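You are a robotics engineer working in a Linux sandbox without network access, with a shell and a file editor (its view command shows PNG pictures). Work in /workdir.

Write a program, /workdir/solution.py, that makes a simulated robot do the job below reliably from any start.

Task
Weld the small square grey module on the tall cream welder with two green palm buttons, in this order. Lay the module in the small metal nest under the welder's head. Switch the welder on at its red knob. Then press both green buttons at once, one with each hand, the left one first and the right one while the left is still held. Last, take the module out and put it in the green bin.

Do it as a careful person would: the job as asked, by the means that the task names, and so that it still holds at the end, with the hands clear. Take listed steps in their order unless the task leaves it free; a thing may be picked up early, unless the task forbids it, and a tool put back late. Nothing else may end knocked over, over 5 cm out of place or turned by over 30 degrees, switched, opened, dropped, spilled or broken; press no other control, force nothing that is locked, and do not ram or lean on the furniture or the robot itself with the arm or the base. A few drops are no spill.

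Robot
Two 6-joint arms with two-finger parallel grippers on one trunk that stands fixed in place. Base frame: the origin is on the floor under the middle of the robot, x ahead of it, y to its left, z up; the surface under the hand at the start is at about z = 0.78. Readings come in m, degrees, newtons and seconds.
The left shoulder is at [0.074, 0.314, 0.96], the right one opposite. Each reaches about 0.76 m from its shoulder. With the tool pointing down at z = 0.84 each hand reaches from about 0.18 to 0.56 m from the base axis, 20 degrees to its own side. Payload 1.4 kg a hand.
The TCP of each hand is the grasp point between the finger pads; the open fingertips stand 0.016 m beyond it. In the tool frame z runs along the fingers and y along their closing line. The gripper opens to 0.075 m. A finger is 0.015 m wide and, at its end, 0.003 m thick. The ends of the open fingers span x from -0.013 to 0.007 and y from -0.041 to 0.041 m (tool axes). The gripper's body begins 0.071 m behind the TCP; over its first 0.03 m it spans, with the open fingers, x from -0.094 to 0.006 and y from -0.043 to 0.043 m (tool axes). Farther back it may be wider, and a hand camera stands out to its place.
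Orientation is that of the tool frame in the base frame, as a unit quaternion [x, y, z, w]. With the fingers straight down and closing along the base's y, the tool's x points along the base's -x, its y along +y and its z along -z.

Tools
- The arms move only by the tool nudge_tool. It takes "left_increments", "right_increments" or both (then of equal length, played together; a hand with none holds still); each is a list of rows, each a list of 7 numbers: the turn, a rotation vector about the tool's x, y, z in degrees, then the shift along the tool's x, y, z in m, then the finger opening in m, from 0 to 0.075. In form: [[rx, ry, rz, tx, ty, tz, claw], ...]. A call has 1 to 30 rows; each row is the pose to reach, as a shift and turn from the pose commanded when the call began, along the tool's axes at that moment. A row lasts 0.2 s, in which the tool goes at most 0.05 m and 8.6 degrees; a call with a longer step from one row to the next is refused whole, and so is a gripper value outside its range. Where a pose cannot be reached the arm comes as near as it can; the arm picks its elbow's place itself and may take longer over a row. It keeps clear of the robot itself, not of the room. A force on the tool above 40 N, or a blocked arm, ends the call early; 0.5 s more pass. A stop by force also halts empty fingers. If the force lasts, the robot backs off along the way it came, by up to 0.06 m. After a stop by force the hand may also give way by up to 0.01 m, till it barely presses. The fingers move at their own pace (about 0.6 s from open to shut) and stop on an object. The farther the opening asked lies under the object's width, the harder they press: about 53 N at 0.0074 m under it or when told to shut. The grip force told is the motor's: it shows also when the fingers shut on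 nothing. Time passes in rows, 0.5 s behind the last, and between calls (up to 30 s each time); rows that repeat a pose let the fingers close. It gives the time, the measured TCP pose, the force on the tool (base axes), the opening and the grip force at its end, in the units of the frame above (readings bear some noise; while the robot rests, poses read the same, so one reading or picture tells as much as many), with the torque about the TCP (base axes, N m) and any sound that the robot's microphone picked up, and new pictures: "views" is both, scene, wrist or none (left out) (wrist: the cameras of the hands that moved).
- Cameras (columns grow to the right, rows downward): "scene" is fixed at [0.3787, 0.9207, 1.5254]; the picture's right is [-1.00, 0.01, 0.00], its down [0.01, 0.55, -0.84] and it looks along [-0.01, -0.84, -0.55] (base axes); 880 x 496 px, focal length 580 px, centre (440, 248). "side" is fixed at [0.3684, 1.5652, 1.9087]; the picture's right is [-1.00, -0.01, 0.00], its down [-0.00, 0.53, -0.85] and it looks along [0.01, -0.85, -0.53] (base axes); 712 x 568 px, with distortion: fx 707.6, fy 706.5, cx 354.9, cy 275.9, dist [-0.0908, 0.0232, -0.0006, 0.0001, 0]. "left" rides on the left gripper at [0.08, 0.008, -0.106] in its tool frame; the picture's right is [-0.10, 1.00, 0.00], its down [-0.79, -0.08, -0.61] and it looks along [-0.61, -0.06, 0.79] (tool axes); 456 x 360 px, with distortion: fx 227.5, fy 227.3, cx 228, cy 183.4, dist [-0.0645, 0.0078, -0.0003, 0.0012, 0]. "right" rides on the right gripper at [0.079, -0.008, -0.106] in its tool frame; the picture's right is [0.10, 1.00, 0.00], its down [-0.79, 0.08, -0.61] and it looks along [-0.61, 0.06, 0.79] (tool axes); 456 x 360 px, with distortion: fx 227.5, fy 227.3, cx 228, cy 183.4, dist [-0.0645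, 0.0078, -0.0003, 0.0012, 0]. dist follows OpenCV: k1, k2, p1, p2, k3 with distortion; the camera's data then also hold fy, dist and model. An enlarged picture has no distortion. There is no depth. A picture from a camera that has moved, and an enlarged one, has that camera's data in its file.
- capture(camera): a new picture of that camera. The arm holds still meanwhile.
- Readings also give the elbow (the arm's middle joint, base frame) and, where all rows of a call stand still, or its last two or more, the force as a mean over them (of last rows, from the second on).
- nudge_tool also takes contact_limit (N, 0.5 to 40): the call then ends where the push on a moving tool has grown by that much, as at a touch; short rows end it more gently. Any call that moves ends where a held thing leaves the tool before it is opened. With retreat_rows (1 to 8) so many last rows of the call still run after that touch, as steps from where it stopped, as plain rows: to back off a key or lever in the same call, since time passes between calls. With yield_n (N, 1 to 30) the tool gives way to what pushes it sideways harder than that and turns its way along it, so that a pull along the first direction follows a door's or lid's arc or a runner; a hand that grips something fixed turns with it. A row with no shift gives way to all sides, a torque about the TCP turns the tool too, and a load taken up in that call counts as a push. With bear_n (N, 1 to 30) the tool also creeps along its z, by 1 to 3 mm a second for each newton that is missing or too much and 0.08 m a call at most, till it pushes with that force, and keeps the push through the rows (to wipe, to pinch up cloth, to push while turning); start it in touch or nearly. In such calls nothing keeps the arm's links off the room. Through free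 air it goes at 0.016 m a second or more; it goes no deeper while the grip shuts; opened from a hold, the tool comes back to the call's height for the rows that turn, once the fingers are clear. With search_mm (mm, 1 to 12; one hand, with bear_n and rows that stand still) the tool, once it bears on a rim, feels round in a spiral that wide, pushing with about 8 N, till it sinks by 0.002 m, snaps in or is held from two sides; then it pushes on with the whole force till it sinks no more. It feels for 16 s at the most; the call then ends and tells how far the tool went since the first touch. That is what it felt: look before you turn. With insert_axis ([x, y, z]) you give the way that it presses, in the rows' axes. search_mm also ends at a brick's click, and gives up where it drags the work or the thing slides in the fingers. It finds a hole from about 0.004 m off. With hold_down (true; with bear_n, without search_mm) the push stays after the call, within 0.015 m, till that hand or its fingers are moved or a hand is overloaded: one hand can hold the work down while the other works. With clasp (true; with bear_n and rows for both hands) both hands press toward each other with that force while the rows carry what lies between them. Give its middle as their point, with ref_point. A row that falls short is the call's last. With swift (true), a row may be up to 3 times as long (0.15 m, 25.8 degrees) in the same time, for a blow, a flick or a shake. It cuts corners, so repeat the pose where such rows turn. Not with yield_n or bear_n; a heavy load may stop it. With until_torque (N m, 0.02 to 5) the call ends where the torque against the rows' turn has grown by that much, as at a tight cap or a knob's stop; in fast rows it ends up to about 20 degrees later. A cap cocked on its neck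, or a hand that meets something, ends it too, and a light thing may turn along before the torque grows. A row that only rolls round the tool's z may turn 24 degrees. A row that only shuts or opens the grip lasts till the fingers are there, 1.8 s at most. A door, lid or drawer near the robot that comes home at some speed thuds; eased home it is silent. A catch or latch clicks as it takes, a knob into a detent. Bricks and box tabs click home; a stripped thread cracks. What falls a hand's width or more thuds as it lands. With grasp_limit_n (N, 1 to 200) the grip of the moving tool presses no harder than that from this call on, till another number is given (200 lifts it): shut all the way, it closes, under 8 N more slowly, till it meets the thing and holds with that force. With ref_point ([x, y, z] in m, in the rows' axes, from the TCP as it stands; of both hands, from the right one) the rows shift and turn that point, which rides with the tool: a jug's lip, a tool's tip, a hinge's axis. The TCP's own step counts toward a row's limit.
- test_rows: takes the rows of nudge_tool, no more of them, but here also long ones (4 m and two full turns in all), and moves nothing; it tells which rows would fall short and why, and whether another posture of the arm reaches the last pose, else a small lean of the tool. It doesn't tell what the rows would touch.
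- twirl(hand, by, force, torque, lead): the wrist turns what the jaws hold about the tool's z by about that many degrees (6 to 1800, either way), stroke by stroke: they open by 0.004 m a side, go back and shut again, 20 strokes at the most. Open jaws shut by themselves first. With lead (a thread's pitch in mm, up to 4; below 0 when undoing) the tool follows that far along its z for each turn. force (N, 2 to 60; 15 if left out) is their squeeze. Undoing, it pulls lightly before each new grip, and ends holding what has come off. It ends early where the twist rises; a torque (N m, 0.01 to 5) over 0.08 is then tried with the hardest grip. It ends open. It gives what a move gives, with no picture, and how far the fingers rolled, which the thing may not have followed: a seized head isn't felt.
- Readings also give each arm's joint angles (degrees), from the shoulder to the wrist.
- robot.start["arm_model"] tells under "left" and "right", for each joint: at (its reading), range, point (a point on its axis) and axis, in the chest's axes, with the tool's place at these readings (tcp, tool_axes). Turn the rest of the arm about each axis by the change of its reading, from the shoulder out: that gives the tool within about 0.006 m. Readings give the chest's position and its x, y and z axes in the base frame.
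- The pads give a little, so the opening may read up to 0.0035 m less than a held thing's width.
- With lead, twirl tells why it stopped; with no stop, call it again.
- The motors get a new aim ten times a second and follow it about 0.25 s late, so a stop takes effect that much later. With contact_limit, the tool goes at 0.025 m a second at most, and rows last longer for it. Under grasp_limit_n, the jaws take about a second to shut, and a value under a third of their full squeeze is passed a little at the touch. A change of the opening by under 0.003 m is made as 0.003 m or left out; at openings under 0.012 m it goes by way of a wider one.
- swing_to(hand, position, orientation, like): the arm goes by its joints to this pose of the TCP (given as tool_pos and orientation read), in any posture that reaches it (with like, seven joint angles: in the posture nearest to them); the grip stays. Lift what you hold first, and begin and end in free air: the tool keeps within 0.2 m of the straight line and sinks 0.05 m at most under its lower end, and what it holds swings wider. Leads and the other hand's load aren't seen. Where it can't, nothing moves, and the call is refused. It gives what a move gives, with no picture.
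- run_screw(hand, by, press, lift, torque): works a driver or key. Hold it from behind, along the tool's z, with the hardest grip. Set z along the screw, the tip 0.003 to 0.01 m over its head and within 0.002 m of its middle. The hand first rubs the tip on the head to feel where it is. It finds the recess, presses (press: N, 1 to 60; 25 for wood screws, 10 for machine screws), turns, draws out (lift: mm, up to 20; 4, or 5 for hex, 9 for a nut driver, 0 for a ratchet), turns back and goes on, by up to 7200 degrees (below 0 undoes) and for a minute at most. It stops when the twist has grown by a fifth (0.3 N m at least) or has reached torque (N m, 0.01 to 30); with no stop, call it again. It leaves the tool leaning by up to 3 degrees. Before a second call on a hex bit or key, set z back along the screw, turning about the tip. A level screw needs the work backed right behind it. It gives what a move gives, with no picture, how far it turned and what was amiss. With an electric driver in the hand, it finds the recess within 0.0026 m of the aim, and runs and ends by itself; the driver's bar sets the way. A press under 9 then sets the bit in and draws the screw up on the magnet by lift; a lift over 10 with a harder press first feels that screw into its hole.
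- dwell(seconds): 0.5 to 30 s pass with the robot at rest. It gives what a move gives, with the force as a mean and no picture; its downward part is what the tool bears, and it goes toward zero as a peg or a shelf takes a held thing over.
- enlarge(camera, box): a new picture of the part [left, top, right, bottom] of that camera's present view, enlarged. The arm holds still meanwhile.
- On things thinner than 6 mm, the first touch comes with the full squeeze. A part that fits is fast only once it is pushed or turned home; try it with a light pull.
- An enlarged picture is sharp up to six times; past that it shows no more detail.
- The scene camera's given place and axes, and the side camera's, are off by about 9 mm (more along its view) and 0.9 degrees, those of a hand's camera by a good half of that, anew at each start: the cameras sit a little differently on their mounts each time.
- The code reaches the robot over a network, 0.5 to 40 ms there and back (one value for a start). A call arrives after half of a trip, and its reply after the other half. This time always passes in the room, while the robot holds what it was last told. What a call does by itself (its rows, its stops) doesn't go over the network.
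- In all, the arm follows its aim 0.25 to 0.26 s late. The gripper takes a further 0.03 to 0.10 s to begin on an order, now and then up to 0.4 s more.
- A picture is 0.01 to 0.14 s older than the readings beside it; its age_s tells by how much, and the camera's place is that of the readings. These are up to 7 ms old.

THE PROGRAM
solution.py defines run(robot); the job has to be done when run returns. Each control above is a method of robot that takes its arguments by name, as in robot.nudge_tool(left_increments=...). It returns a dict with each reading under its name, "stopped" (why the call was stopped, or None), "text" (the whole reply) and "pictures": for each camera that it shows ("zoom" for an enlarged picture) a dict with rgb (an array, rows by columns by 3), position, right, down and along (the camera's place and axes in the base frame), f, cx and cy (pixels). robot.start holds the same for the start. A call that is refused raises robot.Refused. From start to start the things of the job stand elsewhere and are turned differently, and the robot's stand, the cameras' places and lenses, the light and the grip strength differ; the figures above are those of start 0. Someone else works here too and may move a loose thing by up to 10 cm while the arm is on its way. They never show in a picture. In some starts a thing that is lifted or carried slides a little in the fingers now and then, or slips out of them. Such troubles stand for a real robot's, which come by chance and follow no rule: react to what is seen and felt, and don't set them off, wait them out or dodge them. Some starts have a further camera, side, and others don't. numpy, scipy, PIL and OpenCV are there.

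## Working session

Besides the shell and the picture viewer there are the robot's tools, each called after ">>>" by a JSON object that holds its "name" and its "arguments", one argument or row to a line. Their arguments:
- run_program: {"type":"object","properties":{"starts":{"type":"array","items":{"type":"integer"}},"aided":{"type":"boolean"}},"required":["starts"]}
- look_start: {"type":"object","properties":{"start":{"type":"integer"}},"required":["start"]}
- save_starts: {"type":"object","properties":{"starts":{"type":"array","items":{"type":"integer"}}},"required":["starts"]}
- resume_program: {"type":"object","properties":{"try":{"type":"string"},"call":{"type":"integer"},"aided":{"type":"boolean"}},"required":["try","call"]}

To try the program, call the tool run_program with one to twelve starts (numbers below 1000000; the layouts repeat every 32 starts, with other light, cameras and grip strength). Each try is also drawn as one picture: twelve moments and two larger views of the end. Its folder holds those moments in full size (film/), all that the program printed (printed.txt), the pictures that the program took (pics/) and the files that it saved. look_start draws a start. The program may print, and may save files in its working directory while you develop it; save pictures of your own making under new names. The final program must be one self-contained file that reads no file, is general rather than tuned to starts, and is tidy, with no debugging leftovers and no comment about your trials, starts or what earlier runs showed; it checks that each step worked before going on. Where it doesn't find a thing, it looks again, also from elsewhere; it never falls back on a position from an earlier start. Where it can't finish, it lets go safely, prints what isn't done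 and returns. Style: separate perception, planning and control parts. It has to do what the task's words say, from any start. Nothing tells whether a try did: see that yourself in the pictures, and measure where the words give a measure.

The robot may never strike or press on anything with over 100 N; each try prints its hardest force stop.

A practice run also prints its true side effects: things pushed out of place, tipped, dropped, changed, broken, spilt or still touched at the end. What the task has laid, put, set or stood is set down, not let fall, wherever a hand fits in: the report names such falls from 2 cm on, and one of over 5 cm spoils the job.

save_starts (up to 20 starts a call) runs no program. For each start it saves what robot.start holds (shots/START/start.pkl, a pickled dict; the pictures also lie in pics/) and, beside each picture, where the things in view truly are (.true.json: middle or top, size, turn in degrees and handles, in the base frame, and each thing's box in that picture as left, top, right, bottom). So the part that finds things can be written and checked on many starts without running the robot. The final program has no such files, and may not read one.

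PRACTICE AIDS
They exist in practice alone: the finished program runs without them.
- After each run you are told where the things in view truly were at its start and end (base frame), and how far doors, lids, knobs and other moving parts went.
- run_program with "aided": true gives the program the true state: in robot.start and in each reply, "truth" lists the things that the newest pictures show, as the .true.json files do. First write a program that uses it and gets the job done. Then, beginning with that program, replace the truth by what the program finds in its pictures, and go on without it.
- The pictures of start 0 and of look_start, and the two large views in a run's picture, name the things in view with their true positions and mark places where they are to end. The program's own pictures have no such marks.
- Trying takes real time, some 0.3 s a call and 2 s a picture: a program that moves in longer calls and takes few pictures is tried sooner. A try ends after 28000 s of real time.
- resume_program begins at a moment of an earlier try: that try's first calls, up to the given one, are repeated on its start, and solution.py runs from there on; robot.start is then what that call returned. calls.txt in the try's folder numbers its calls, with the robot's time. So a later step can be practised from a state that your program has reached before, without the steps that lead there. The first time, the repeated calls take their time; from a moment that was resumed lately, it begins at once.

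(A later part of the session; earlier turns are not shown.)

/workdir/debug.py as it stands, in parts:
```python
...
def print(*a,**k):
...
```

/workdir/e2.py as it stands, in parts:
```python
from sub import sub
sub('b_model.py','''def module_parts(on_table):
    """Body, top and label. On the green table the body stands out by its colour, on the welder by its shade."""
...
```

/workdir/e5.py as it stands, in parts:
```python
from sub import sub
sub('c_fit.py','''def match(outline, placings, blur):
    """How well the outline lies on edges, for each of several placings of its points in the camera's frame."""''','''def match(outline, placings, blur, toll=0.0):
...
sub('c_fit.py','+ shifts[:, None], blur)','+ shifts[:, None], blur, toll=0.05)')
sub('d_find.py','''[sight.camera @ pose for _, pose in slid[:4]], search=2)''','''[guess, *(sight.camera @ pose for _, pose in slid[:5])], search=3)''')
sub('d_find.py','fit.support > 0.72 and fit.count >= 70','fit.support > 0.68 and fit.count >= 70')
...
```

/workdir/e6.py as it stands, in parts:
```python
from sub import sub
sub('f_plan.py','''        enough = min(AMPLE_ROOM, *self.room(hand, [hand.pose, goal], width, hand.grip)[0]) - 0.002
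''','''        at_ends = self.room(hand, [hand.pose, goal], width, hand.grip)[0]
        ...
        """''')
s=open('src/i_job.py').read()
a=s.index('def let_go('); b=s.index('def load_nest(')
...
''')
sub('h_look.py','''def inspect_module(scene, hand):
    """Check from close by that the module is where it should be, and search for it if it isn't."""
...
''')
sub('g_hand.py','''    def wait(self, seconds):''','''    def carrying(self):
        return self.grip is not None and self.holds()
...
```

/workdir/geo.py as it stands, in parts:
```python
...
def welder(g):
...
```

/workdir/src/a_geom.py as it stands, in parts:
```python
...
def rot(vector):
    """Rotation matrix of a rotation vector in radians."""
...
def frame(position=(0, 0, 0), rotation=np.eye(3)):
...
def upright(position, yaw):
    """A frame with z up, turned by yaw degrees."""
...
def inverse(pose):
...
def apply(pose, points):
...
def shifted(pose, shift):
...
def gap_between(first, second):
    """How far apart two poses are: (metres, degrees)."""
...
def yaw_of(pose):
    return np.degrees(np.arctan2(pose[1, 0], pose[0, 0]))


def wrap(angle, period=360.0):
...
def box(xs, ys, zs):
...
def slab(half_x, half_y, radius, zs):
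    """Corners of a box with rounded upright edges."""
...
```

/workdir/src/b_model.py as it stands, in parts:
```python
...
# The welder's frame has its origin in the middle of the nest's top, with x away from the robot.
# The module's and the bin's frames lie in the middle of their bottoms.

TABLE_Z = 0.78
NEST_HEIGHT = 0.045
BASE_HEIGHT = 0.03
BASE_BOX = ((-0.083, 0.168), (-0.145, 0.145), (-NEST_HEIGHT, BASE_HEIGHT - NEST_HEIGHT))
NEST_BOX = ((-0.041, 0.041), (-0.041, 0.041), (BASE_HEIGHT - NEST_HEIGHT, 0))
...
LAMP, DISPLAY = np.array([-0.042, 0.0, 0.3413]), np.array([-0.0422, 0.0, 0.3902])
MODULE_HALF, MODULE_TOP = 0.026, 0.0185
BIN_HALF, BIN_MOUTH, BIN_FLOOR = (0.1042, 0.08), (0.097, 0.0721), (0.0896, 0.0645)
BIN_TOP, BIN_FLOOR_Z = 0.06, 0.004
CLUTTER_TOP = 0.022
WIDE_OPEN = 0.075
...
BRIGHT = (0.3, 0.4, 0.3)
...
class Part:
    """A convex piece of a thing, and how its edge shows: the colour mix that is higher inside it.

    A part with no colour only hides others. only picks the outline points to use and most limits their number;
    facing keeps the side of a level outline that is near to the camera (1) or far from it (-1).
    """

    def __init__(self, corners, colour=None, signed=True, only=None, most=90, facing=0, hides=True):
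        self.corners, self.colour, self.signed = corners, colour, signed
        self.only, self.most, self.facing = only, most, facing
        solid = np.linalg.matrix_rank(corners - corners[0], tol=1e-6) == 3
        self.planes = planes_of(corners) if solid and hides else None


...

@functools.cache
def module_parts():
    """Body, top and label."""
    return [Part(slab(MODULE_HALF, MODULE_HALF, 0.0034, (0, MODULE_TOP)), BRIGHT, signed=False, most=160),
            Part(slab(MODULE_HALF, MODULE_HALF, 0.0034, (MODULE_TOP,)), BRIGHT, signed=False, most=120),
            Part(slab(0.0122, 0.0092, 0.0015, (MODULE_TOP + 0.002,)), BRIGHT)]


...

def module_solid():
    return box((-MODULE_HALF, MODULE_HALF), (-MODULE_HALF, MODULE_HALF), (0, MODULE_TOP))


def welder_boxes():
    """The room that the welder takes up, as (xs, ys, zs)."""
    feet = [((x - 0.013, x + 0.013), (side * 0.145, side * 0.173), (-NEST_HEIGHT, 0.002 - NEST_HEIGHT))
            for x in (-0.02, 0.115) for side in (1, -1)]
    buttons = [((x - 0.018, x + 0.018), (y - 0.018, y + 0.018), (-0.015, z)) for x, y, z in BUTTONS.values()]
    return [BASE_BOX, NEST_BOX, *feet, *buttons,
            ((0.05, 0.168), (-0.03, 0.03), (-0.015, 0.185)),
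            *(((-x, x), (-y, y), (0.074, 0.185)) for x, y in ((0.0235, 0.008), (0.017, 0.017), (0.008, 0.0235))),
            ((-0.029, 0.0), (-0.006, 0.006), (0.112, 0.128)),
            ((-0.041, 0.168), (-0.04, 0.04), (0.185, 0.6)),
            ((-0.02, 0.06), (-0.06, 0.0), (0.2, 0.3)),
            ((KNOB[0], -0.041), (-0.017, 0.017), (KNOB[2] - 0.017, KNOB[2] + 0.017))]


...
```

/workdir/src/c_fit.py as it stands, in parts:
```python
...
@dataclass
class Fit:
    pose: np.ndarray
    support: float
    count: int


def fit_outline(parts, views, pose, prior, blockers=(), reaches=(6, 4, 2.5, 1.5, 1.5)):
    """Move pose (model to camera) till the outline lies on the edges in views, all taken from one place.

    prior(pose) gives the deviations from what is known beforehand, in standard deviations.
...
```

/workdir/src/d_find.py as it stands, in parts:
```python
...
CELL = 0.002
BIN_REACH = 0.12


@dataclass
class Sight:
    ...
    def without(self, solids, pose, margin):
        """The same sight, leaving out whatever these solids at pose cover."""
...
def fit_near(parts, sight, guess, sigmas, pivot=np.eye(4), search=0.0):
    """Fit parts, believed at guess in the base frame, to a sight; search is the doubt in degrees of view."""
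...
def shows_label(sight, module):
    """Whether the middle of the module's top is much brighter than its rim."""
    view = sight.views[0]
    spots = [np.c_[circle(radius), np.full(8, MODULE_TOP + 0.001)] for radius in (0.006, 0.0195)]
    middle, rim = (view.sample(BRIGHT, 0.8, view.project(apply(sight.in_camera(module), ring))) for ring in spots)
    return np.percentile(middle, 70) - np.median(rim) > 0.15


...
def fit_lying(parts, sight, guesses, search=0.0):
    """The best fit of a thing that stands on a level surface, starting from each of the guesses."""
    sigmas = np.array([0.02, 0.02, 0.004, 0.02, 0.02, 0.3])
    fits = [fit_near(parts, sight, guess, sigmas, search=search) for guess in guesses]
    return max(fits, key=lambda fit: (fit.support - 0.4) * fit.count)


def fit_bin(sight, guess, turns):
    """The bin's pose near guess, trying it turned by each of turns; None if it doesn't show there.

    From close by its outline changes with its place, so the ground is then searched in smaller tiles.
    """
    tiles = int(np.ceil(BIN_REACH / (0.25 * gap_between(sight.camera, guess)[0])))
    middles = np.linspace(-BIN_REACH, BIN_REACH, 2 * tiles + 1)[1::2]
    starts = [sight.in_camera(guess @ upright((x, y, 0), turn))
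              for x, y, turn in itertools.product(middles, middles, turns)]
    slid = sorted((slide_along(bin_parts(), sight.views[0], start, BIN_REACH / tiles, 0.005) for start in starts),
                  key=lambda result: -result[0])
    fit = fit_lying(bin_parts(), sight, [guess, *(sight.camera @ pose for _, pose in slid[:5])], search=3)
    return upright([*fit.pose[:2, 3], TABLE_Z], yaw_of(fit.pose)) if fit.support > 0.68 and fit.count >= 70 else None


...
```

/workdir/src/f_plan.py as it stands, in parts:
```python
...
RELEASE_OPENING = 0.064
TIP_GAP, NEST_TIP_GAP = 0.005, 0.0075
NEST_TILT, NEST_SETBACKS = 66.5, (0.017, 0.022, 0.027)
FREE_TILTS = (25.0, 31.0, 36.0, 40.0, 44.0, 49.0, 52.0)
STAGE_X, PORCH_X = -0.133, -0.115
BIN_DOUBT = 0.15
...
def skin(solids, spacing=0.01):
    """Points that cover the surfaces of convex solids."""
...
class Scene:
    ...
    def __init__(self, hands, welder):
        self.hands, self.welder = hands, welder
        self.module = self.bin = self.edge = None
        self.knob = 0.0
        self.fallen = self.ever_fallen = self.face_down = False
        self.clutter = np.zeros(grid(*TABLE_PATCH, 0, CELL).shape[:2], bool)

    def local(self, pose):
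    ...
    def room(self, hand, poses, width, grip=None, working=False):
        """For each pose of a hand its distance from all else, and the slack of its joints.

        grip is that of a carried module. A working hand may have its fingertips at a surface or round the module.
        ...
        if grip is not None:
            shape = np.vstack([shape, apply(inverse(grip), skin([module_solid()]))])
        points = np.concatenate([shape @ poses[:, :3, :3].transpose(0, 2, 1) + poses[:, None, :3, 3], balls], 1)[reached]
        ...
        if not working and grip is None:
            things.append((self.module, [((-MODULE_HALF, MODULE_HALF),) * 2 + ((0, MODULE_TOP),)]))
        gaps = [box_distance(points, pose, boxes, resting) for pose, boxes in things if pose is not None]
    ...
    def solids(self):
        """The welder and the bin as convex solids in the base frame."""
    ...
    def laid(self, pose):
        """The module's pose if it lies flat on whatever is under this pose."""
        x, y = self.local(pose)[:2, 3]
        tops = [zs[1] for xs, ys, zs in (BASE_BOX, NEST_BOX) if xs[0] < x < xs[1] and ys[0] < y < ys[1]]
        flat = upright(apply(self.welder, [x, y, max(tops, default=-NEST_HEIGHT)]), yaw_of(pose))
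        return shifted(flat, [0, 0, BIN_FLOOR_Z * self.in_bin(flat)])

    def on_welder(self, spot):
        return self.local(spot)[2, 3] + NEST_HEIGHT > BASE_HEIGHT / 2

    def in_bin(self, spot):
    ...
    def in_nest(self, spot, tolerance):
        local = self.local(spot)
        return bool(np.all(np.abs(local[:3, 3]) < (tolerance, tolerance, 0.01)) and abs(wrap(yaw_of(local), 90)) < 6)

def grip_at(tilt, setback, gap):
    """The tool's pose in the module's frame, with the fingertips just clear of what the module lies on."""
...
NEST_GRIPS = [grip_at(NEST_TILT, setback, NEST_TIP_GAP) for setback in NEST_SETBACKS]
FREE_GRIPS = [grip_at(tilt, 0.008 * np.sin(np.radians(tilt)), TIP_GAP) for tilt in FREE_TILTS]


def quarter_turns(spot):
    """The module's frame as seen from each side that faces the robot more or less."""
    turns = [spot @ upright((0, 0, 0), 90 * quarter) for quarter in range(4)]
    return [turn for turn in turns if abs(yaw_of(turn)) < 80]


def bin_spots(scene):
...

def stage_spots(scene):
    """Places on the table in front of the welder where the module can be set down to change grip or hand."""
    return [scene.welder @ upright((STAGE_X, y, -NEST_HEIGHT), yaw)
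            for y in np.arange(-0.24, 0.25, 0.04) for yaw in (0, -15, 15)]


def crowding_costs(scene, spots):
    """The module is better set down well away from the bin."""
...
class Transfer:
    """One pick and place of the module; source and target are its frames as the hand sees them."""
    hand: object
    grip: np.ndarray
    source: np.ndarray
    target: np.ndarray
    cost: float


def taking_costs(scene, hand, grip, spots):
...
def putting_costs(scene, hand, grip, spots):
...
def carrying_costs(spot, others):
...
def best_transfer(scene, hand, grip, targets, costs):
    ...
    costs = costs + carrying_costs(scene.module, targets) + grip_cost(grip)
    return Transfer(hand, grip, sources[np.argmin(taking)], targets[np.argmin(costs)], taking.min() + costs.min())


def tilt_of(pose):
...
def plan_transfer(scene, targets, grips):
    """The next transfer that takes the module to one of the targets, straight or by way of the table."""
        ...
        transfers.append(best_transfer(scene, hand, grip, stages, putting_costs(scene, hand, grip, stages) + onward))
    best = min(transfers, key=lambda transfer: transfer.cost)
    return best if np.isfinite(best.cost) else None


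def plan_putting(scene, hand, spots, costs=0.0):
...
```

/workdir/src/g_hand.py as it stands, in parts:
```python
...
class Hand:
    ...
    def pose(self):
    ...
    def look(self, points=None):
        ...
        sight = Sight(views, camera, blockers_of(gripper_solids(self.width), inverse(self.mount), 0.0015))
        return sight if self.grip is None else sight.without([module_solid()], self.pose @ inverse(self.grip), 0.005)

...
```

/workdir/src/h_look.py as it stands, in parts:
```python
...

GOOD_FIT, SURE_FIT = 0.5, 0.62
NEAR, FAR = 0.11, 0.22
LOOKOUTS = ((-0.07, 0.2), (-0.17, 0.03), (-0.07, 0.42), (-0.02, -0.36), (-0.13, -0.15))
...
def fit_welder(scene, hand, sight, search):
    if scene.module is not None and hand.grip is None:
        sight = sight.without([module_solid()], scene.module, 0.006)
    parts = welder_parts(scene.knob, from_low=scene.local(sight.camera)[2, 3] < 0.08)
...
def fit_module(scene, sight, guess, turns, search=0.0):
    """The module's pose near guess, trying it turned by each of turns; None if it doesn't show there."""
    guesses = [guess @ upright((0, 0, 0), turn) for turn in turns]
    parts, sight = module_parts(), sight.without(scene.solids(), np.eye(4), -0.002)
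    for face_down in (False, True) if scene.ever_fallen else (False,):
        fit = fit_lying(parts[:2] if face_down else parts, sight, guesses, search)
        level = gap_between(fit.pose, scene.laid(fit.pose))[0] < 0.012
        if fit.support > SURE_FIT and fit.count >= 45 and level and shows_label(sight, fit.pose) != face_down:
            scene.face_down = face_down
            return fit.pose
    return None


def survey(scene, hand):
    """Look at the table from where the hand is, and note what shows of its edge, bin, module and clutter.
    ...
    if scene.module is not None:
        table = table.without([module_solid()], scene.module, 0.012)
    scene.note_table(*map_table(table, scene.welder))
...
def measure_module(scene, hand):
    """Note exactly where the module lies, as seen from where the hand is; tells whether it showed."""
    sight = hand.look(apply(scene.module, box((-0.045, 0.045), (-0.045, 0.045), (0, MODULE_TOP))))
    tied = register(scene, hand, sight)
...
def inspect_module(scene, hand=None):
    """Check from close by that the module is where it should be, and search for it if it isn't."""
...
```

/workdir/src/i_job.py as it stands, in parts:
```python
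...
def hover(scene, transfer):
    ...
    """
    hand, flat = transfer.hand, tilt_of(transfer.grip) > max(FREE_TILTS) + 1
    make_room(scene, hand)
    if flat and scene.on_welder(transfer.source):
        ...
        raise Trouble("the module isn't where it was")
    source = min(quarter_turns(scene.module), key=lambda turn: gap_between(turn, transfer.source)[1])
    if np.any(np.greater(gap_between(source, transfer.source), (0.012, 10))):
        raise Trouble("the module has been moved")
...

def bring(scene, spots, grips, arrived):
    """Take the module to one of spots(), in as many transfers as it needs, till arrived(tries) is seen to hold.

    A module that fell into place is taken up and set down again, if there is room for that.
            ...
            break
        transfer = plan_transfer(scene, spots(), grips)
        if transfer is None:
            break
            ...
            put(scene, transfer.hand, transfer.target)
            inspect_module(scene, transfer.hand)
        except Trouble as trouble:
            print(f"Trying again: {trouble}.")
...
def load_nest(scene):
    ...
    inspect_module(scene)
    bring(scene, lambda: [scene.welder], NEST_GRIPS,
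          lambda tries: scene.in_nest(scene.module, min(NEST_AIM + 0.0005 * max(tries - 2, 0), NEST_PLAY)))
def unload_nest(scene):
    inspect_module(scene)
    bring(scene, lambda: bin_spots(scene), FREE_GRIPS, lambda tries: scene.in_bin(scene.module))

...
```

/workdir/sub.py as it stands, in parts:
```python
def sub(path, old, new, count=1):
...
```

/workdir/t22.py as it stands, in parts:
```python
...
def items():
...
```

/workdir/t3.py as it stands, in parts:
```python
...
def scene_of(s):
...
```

```bash
cd /workdir && python3 - <<'EOF'
from sub import sub
sub('a_geom.py','''    return np.degrees(np.arctan2(pose[1, 0], pose[0, 0]))''','''    return np.degrees(np.arctan2(-pose[0, 1], pose[1, 1]))''')
# ---- model
sub('b_model.py','''# The module's and the bin's frames lie in the middle of their bottoms.
''','''# The module's and the bin's frames are upright and lie in the middle of the ground that they stand on.
# The module's stance is the angle by which it is tipped about y: on edge, its label looks along x.
''')
sub('b_model.py','''MODULE_HALF, MODULE_TOP = 0.026, 0.0185
''','''MODULE_HALF, MODULE_TOP = 0.026, 0.0185
FACE_UP, ON_EDGE, FACE_DOWN = 0, 90, 180
TOPPLING_ANGLE = 69
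''')
sub('b_model.py','''@functools.cache
def module_parts():
    """Body, top and label."""
    return [Part(slab(MODULE_HALF, MODULE_HALF, 0.0034, (0, MODULE_TOP)), BRIGHT, signed=False, most=160),
            Part(slab(MODULE_HALF, MODULE_HALF, 0.0034, (MODULE_TOP,)), BRIGHT, signed=False, most=120),
            Part(slab(0.0122, 0.0092, 0.0015, (MODULE_TOP + 0.002,)), BRIGHT)]
''','''def tipped(angle):
    """The module's own frame when it is tipped about y so far, placed so that it comes to rest over the origin."""
    flat, turn = box(*[(-MODULE_HALF, MODULE_HALF)] * 2, (0, MODULE_TOP)), rot([0, np.radians(angle), 0])
    corners = flat @ turn.T
    lowest = np.argmin(corners[:, 2])
    shift = flat[lowest, 0] - corners[lowest, 0] if abs(angle) < TOPPLING_ANGLE else -corners[:, 0].mean()
    return frame([shift, 0, -corners[lowest, 2]], turn)


@functools.cache
def module_parts(angle):
    """Body, top and label of the module, tipped by angle."""
    body, top = (apply(tipped(angle), slab(MODULE_HALF, MODULE_HALF, 0.0034, zs))
                 for zs in ((0, MODULE_TOP), (MODULE_TOP,)))
    label = apply(tipped(angle), slab(0.0122, 0.0092, 0.0015, (MODULE_TOP + 0.002,)))
    return [Part(body, BRIGHT, signed=False, most=160), Part(top, BRIGHT, signed=False, most=120), Part(label, BRIGHT)]
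''')
sub('b_model.py','''def module_solid():
    return box((-MODULE_HALF, MODULE_HALF), (-MODULE_HALF, MODULE_HALF), (0, MODULE_TOP))
''','''def module_box(stance):
    """The room that the module takes up, as (xs, ys, zs)."""
    half, top = (MODULE_TOP / 2, 2 * MODULE_HALF) if stance == ON_EDGE else (MODULE_HALF, MODULE_TOP)
    return (-half, half), (-MODULE_HALF, MODULE_HALF), (0, top)


def module_solid(stance):
    return box(*module_box(stance))
''')
sub('b_model.py','''    """The room that the welder takes up, as (xs, ys, zs)."""''','''    """The room that the welder takes up."""''')
sub('b_model.py','''    facing keeps the side of a level outline that is near to the camera (1) or far from it (-1).
''','''    facing keeps the side of a level outline that is near to the camera (1) or far from it (-1).
    An unsigned edge may step either way, and a part that doesn't hide is only an outline.
''')
# ---- find
sub('d_find.py','''    """Whether the middle of the module's top is much brighter than its rim."""''','''    """Whether the middle of the top of the module, in this frame of its own, is much brighter than its rim."""''')
sub('d_find.py','''def fit_bin(sight, guess, turns):''','''def is_sure(fit):
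    return fit.support > SURE_FIT and fit.count >= 45


def fit_face_up(sight, guesses, search):
    """The module's fits, none or one, with their stances."""
    fit = fit_lying(module_parts(FACE_UP), sight, guesses, search)
    return [(fit, FACE_UP)] if is_sure(fit) and shows_label(sight, fit.pose) else []


def fit_overturned(sight, guesses):
    """The module's fits as lying face down or standing on edge, with these stances."""
    def facing_camera(pose):
        return pose @ upright((0, 0, 0), 180 * ((inverse(pose) @ sight.camera)[0, 3] < 0))

    flat = fit_lying(module_parts(FACE_UP)[:2], sight, guesses, search=4)
    fits = [] if shows_label(sight, flat.pose) else [(flat, FACE_DOWN)]
    standing = fit_lying(module_parts(ON_EDGE)[:2], sight, map(facing_camera, guesses), search=4)
    standing.pose = facing_camera(standing.pose)
    if not shows_label(sight, standing.pose @ tipped(ON_EDGE)):
        standing.pose = standing.pose @ upright((0, 0, 0), 180)
    return [(fit, stance) for fit, stance in (*fits, (standing, ON_EDGE)) if is_sure(fit)]


def fit_bin(sight, guess, turns):''')
sub('d_find.py','''    fits = [fit_near(parts, sight, guess, sigmas, search=search) for guess in guesses]
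    return max(fits, key=lambda fit: (fit.support - 0.4) * fit.count)''','''    return max((fit_near(parts, sight, guess, sigmas, search=search) for guess in guesses), key=Fit.merit)''')
sub('c_fit.py','''class Fit:
    pose: np.ndarray
    support: float
    count: int
''','''class Fit:
    """A fitted pose, the share of its outline's points that lie on edges, and the number of these points."""
    pose: np.ndarray
    support: float
    count: int

    def merit(self):
        return (self.support - 0.4) * self.count
''')
sub('d_find.py','''BIN_REACH = 0.12
''','''BIN_REACH = 0.12
GOOD_FIT, SURE_FIT = 0.5, 0.62
''')
# ---- plan
sub('f_plan.py','''        self.knob = 0.0
        self.fallen = self.ever_fallen = self.face_down = False
''','''        self.knob, self.stance = 0.0, FACE_UP
        self.fallen = self.ever_fallen = False
''')
sub('f_plan.py','skin([module_solid()])','skin([module_solid(self.stance)])')
sub('f_plan.py','''(self.module, [((-MODULE_HALF, MODULE_HALF),) * 2 + ((0, MODULE_TOP),)])''','''(self.module, [module_box(self.stance)])''')
sub('f_plan.py','''        """The module's pose if it lies flat on whatever is under this pose."""
        x, y = self.local(pose)[:2, 3]
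        tops = [zs[1] for xs, ys, zs in (BASE_BOX, NEST_BOX) if xs[0] < x < xs[1] and ys[0] < y < ys[1]]
        flat = upright(apply(self.welder, [x, y, max(tops, default=-NEST_HEIGHT)]), yaw_of(pose))
        return shifted(flat, [0, 0, BIN_FLOOR_Z * self.in_bin(flat)])

    def on_welder(self, spot):
        return self.local(spot)[2, 3] + NEST_HEIGHT > BASE_HEIGHT / 2
''','''        """The module's pose if it rests on whatever is under this pose; near a step, on the nearer of its levels."""
        x, y, z = self.local(pose)[:3, 3]
        levels = [max((zs[1] for xs, ys, zs in (BASE_BOX, NEST_BOX)
                       if xs[0] - margin < x < xs[1] + margin and abs(y) < ys[1] + margin), default=-NEST_HEIGHT)
                  for margin in (-0.008, 0.008)]
        flat = upright(apply(self.welder, [x, y, min(levels, key=lambda level: abs(level - z))]), yaw_of(pose))
        return shifted(flat, [0, 0, BIN_FLOOR_Z * self.in_bin(flat)])

    def on_welder(self, spot):
        return apply(self.local(spot), module_solid(self.stance))[:, 2].min() + NEST_HEIGHT > BASE_HEIGHT / 2
''')
sub('f_plan.py','''        return bool(np.all(np.abs(local[:3, 3]) < (tolerance, tolerance, 0.01)) and abs(wrap(yaw_of(local), 90)) < 6)''',
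'''        square = self.stance == FACE_UP and abs(wrap(yaw_of(local), 90)) < 6
        return bool(square and np.all(np.abs(local[:3, 3]) < (tolerance, tolerance, 0.01)))''')
sub('f_plan.py','''FREE_GRIPS = [grip_at(tilt, 0.008 * np.sin(np.radians(tilt)), TIP_GAP) for tilt in FREE_TILTS]


def quarter_turns(spot):
    """The module's frame as seen from each side that faces the robot more or less."""
    turns = [spot @ upright((0, 0, 0), 90 * quarter) for quarter in range(4)]
    return [turn for turn in turns if abs(yaw_of(turn)) < 80]
''','''FREE_GRIPS = [grip_at(tilt, 0.008 * np.sin(np.radians(tilt)), TIP_GAP) for tilt in FREE_TILTS]
EDGE_GRIPS = [grip_at(tilt, 0.008 * np.sin(np.radians(tilt)), EDGE_TIP_GAP) for tilt in EDGE_TILTS]


def quarter_turns(spot, within=80):
    """The module's frame as seen from each of its sides, if that way is within so many degrees of straight ahead."""
    turns = [spot @ upright((0, 0, 0), 90 * quarter) for quarter in range(4)]
    return [turn for turn in turns if abs(yaw_of(turn)) <= within]
''')
sub('f_plan.py','''TIP_GAP, NEST_TIP_GAP = 0.005, 0.0075
''','''TIP_GAP, NEST_TIP_GAP, EDGE_TIP_GAP = 0.005, 0.0075, 0.032
''')
sub('f_plan.py','''STAGE_X, PORCH_X''','''EDGE_TILTS = (-20.0, -5.0, 10.0, 25.0, 40.0, 52.0, NEST_TILT)
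RELEASE_COSTS = {0: 0.0, 30: 0.2, 45: 0.5, 62: 0.8, ON_EDGE: 4.0, FACE_DOWN: 10.0}
STAGE_X, PORCH_X''')
sub('f_plan.py','''def stage_spots(scene):
    """Places on the table in front of the welder where the module can be set down to change grip or hand."""
    return [scene.welder @ upright((STAGE_X, y, -NEST_HEIGHT), yaw)
            for y in np.arange(-0.24, 0.25, 0.04) for yaw in (0, -15, 15)]
''','''def stage_spots(scene, yaws=(0, -15, 15)):
    """Places on the table in front of the welder where the module can be set down to change grip or hand."""
    return [scene.welder @ upright((STAGE_X, y, -NEST_HEIGHT), yaw)
            for y in np.arange(-0.24, 0.25, 0.04) for yaw in yaws]
''')
sub('f_plan.py','''    """One pick and place of the module; source and target are its frames as the hand sees them."""
    hand: object
    grip: np.ndarray
    source: np.ndarray
    target: np.ndarray
    cost: float
''','''    """One pick and place of the module; source and target are its frames as the hand sees them."""
    hand: object
    grip: np.ndarray
    source: np.ndarray
    target: np.ndarray
    cost: float
    end_stance: int
''')
sub('f_plan.py','''    return Transfer(hand, grip, sources[np.argmin(taking)], targets[np.argmin(costs)], taking.min() + costs.min())
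''','''    cost = taking.min() + costs.min()
    return Transfer(hand, grip, sources[np.argmin(taking)], targets[np.argmin(costs)], cost, scene.stance)


def cheapest(transfers):
    return min((transfer for transfer in transfers if np.isfinite(transfer.cost)),
               key=lambda transfer: transfer.cost, default=None)
''')
sub('f_plan.py','''    best = min(transfers, key=lambda transfer: transfer.cost)
    return best if np.isfinite(best.cost) else None

''','''    return cheapest(transfers)


def plan_righting(scene):
    """The next transfer that brings an overturned module nearer to lying face up, by tipping the hand that holds it.

    It is let go on the table, either flat, or on edge, or leaning so far that it sinks back onto its bottom.
    """
    flat = scene.on_welder(scene.module)
    if scene.stance == ON_EDGE:
        sources = [(scene.module, ON_EDGE), (scene.module @ upright((0, 0, 0), 180), -ON_EDGE)]
        grips = EDGE_GRIPS[-1:] if flat else EDGE_GRIPS[:-1]
    else:
        sources = [(source, -FACE_DOWN) for source in quarter_turns(scene.module)]
        grips = NEST_GRIPS[1:2] + ([] if flat else FREE_GRIPS[::2])
    spots, transfers = stage_spots(scene, range(-140, 141, 20)), []
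    for hand, grip, (source, angle) in itertools.product(scene.hands.values(), grips, sources):
        taking = taking_costs(scene, hand, grip, [source])[0]
        for release, penalty in RELEASE_COSTS.items():
            change = tipped(np.copysign(release, angle)) @ inverse(tipped(angle))
            if np.isfinite(taking) and release <= scene.stance and tilt_of(change @ grip) < NEST_TILT + 1:
                targets = [spot @ change for spot in spots]
                costs = putting_costs(scene, hand, grip, targets) + carrying_costs(source, spots)
                costs += taking + penalty + crowding_costs(scene, spots)
                stance = FACE_UP if release < TOPPLING_ANGLE else release
                transfers.append(Transfer(hand, grip, source, targets[np.argmin(costs)], costs.min(), stance))
    return cheapest(transfers)

''')
# ---- hand
sub('g_hand.py','''        return sight if self.grip is None else sight.without([module_solid()], self.pose @ inverse(self.grip), 0.005)''',
'''        if self.grip is None:
            return sight
        return sight.without([module_solid(FACE_UP)], self.pose @ inverse(self.grip), 0.005)''')
# ---- look
sub('h_look.py','''GOOD_FIT, SURE_FIT = 0.5, 0.62
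''','')
sub('h_look.py','sight.without([module_solid()], scene.module, 0.006)','sight.without([module_solid(scene.stance)], scene.module, 0.006)')
sub('h_look.py','table.without([module_solid()], scene.module, 0.012)','table.without([module_solid(scene.stance)], scene.module, 0.012)')
sub('h_look.py','''    """The module's pose near guess, trying it turned by each of turns; None if it doesn't show there."""
    guesses = [guess @ upright((0, 0, 0), turn) for turn in turns]
    parts, sight = module_parts(), sight.without(scene.solids(), np.eye(4), -0.002)
    for face_down in (False, True) if scene.ever_fallen else (False,):
        fit = fit_lying(parts[:2] if face_down else parts, sight, guesses, search)
        level = gap_between(fit.pose, scene.laid(fit.pose))[0] < 0.012
        if fit.support > SURE_FIT and fit.count >= 45 and level and shows_label(sight, fit.pose) != face_down:
            scene.face_down = face_down
            return fit.pose
    return None
''','''    """The module's pose near guess, trying it turned by each of turns; None if it doesn't show there.

    Once it has fallen it may lie on any side, and its stance is noted too.
    """
    guesses = [guess @ upright((0, 0, 0), turn) for turn in turns]
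    sight = sight.without(scene.solids(), np.eye(4), -0.002)
    fits = fit_face_up(sight, guesses, search) or (fit_overturned(sight, guesses) if scene.ever_fallen else [])
    for fit, stance in sorted(fits, key=lambda pair: -pair[0].merit()):
        if gap_between(fit.pose, scene.laid(fit.pose))[0] < 0.012:
            scene.stance = stance
            return fit.pose
    return None
''')
sub('h_look.py','''box((-0.045, 0.045), (-0.045, 0.045), (0, MODULE_TOP))))''','''box((-0.045, 0.045), (-0.045, 0.045), module_box(scene.stance)[2])))''')
# ---- job
sub('i_job.py','''    source = min(quarter_turns(scene.module), key=lambda turn: gap_between(turn, transfer.source)[1])
    if np.any(np.greater(gap_between(source, transfer.source), (0.012, 10))):''','''    source = min(quarter_turns(scene.module, 180), key=lambda turn: gap_between(turn, transfer.source)[1])
    if scene.stance != stance or np.any(np.greater(gap_between(source, transfer.source), (0.012, 10))):''')
sub('i_job.py','''    hand, flat = transfer.hand, tilt_of(transfer.grip) > max(FREE_TILTS) + 1
''','''    hand, stance, flat = transfer.hand, scene.stance, tilt_of(transfer.grip) > max(FREE_TILTS) + 1
''')
sub('i_job.py','''def bring(scene, spots, grips, arrived):
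    """Take the module to one of spots(), in as many transfers as it needs, till arrived(tries) is seen to hold.
''','''def bring(scene, spots, grips, stances, arrived):
    """Take the module to one of spots(), in one of the stances, till arrived(tries) is seen to hold.
''')
sub('i_job.py','''        transfer = plan_transfer(scene, spots(), grips)
''','''        transfer = plan_transfer(scene, spots(), grips) if scene.stance in stances else plan_righting(scene)
''')
sub('i_job.py','''            inspect_module(scene, transfer.hand)
''','''            scene.stance = transfer.end_stance
            inspect_module(scene, transfer.hand)
''')
sub('i_job.py','[scene.welder], NEST_GRIPS,','[scene.welder], NEST_GRIPS, (FACE_UP,),')
sub('i_job.py','FREE_GRIPS, lambda tries: scene.in_bin(scene.module))','FREE_GRIPS, (FACE_UP, FACE_DOWN), lambda _: scene.in_bin(scene.module))')
EOF
cat > t38.py <<'EOF'
from t3 import *
def show2(sc,t):
    if t is None: return 'NONE'
    p=t.target@t.grip; sg=np.degrees(np.arcsin((inverse(upright((0,0,0),yaw_of(t.target)))@p)[0,2])); s0=np.degrees(np.arcsin(t.grip[0,2]))
    L=sc.local(t.target)
    return f'{t.hand.side[0]} tilt {s0:.0f} y{yaw_of(t.source):.0f} -> tilt {sg:.0f} ({L[0,3]:.2f},{L[1,3]:.2f},{yaw_of(L):.0f}) st{t.end_stance} c{t.cost:.1f}'
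for s in (0,3,7):
    sc=scene_of(s)
    for st,pos,yaw in ((180,(-.15,.02,-.045),-15),(180,(-.16,.036,-.045),46),(180,(-.072,0,-.015),5),(90,(-.134,0,-.045),12),(90,(-.134,0,-.045),192),(90,(-.134,0,-.045),90),(90,(-.07,0,-.015),180)):
        sc.module=sc.welder@upright(pos,yaw); sc.stance=st; out=[]; t0=time.time()
        for k in range(3):
            t=plan_righting(sc); out.append(show2(sc,t))
            if t is None or t.end_stance==0: break
            true=t.target@tipped(-180 if sc.stance==180 else (90 if abs(wrap(yaw_of(t.source)-yaw_of(sc.module)))<5 else -90))
            sc.module=sc.laid(upright(apply(true,[0,0,.009])*[1,1,0]+[0,0,.78],np.degrees(np.arctan2(true[1,2],true[0,2])) if t.end_stance==90 else yaw_of(true))); sc.stance=t.end_stance
        print(s,st,pos[:2],yaw,' | '.join(out),round(time.time()-t0),flush=True)
EOF
python3 t38.py
```

```text
0 180 (-0.15, 0.02) -15 l tilt 66 y-15 -> tilt -51 (-0.12,0.07,-120) st0 c3.2 5
0 180 (-0.16, 0.036) 46 l tilt 66 y-44 -> tilt -51 (-0.12,0.07,-120) st0 c3.2 5
0 180 (-0.072, 0) 5 l tilt 66 y5 -> tilt -51 (-0.12,0.07,-120) st0 c3.4 1
0 90 (-0.134, 0) 12 l tilt 25 y12 -> tilt 53 (-0.13,-0.03,-80) st0 c1.2 2
0 90 (-0.134, 0) 192 l tilt 40 y12 -> tilt -20 (-0.13,0.13,100) st0 c0.8 4
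0 90 (-0.134, 0) 90 l tilt 52 y-90 -> tilt -8 (-0.13,0.13,100) st0 c0.8 3
0 90 (-0.07, 0) 180 l tilt 66 y-0 -> tilt -23 (-0.12,0.18,-120) st0 c0.6 1
3 180 (-0.15, 0.02) -15 l tilt 66 y-15 -> tilt -51 (-0.12,0.11,-120) st0 c3.3 4
3 180 (-0.16, 0.036) 46 l tilt 66 y46 -> tilt -51 (-0.12,0.11,-120) st0 c3.2 5
3 180 (-0.072, 0) 5 l tilt 66 y5 -> tilt -51 (-0.12,0.11,-120) st0 c3.5 1
3 90 (-0.134, 0) 12 l tilt 25 y12 -> tilt 53 (-0.13,-0.03,-80) st0 c1.2 1
3 90 (-0.134, 0) 192 l tilt 52 y12 -> tilt -8 (-0.13,0.13,100) st0 c0.9 4
3 90 (-0.134, 0) 90 l tilt 52 y-90 -> tilt -8 (-0.13,0.13,100) st0 c0.9 3
3 90 (-0.07, 0) 180 l tilt 66 y-0 -> tilt -23 (-0.12,0.18,-120) st0 c0.6 1
7 180 (-0.15, 0.02) -15 l tilt 66 y-15 -> tilt -51 (-0.12,0.07,-120) st0 c3.2 2
7 180 (-0.16, 0.036) 46 l tilt 66 y46 -> tilt -51 (-0.12,0.07,-120) st0 c3.2 4
7 180 (-0.072, 0) 5 l tilt 66 y5 -> tilt -51 (-0.12,0.07,-120) st0 c3.4 1
7 90 (-0.134, 0) 12 l tilt 25 y12 -> tilt 53 (-0.13,-0.03,-80) st0 c1.2 1
7 90 (-0.134, 0) 192 l tilt 25 y12 -> tilt -35 (-0.13,0.01,100) st0 c1.0 2
7 90 (-0.134, 0) 90 l tilt 52 y-90 -> tilt 24 (-0.17,0.01,-20) st0 c1.1 2
7 90 (-0.07, 0) 180 l tilt 66 y-0 -> tilt -23 (-0.12,0.06,-120) st0 c0.8 1
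```

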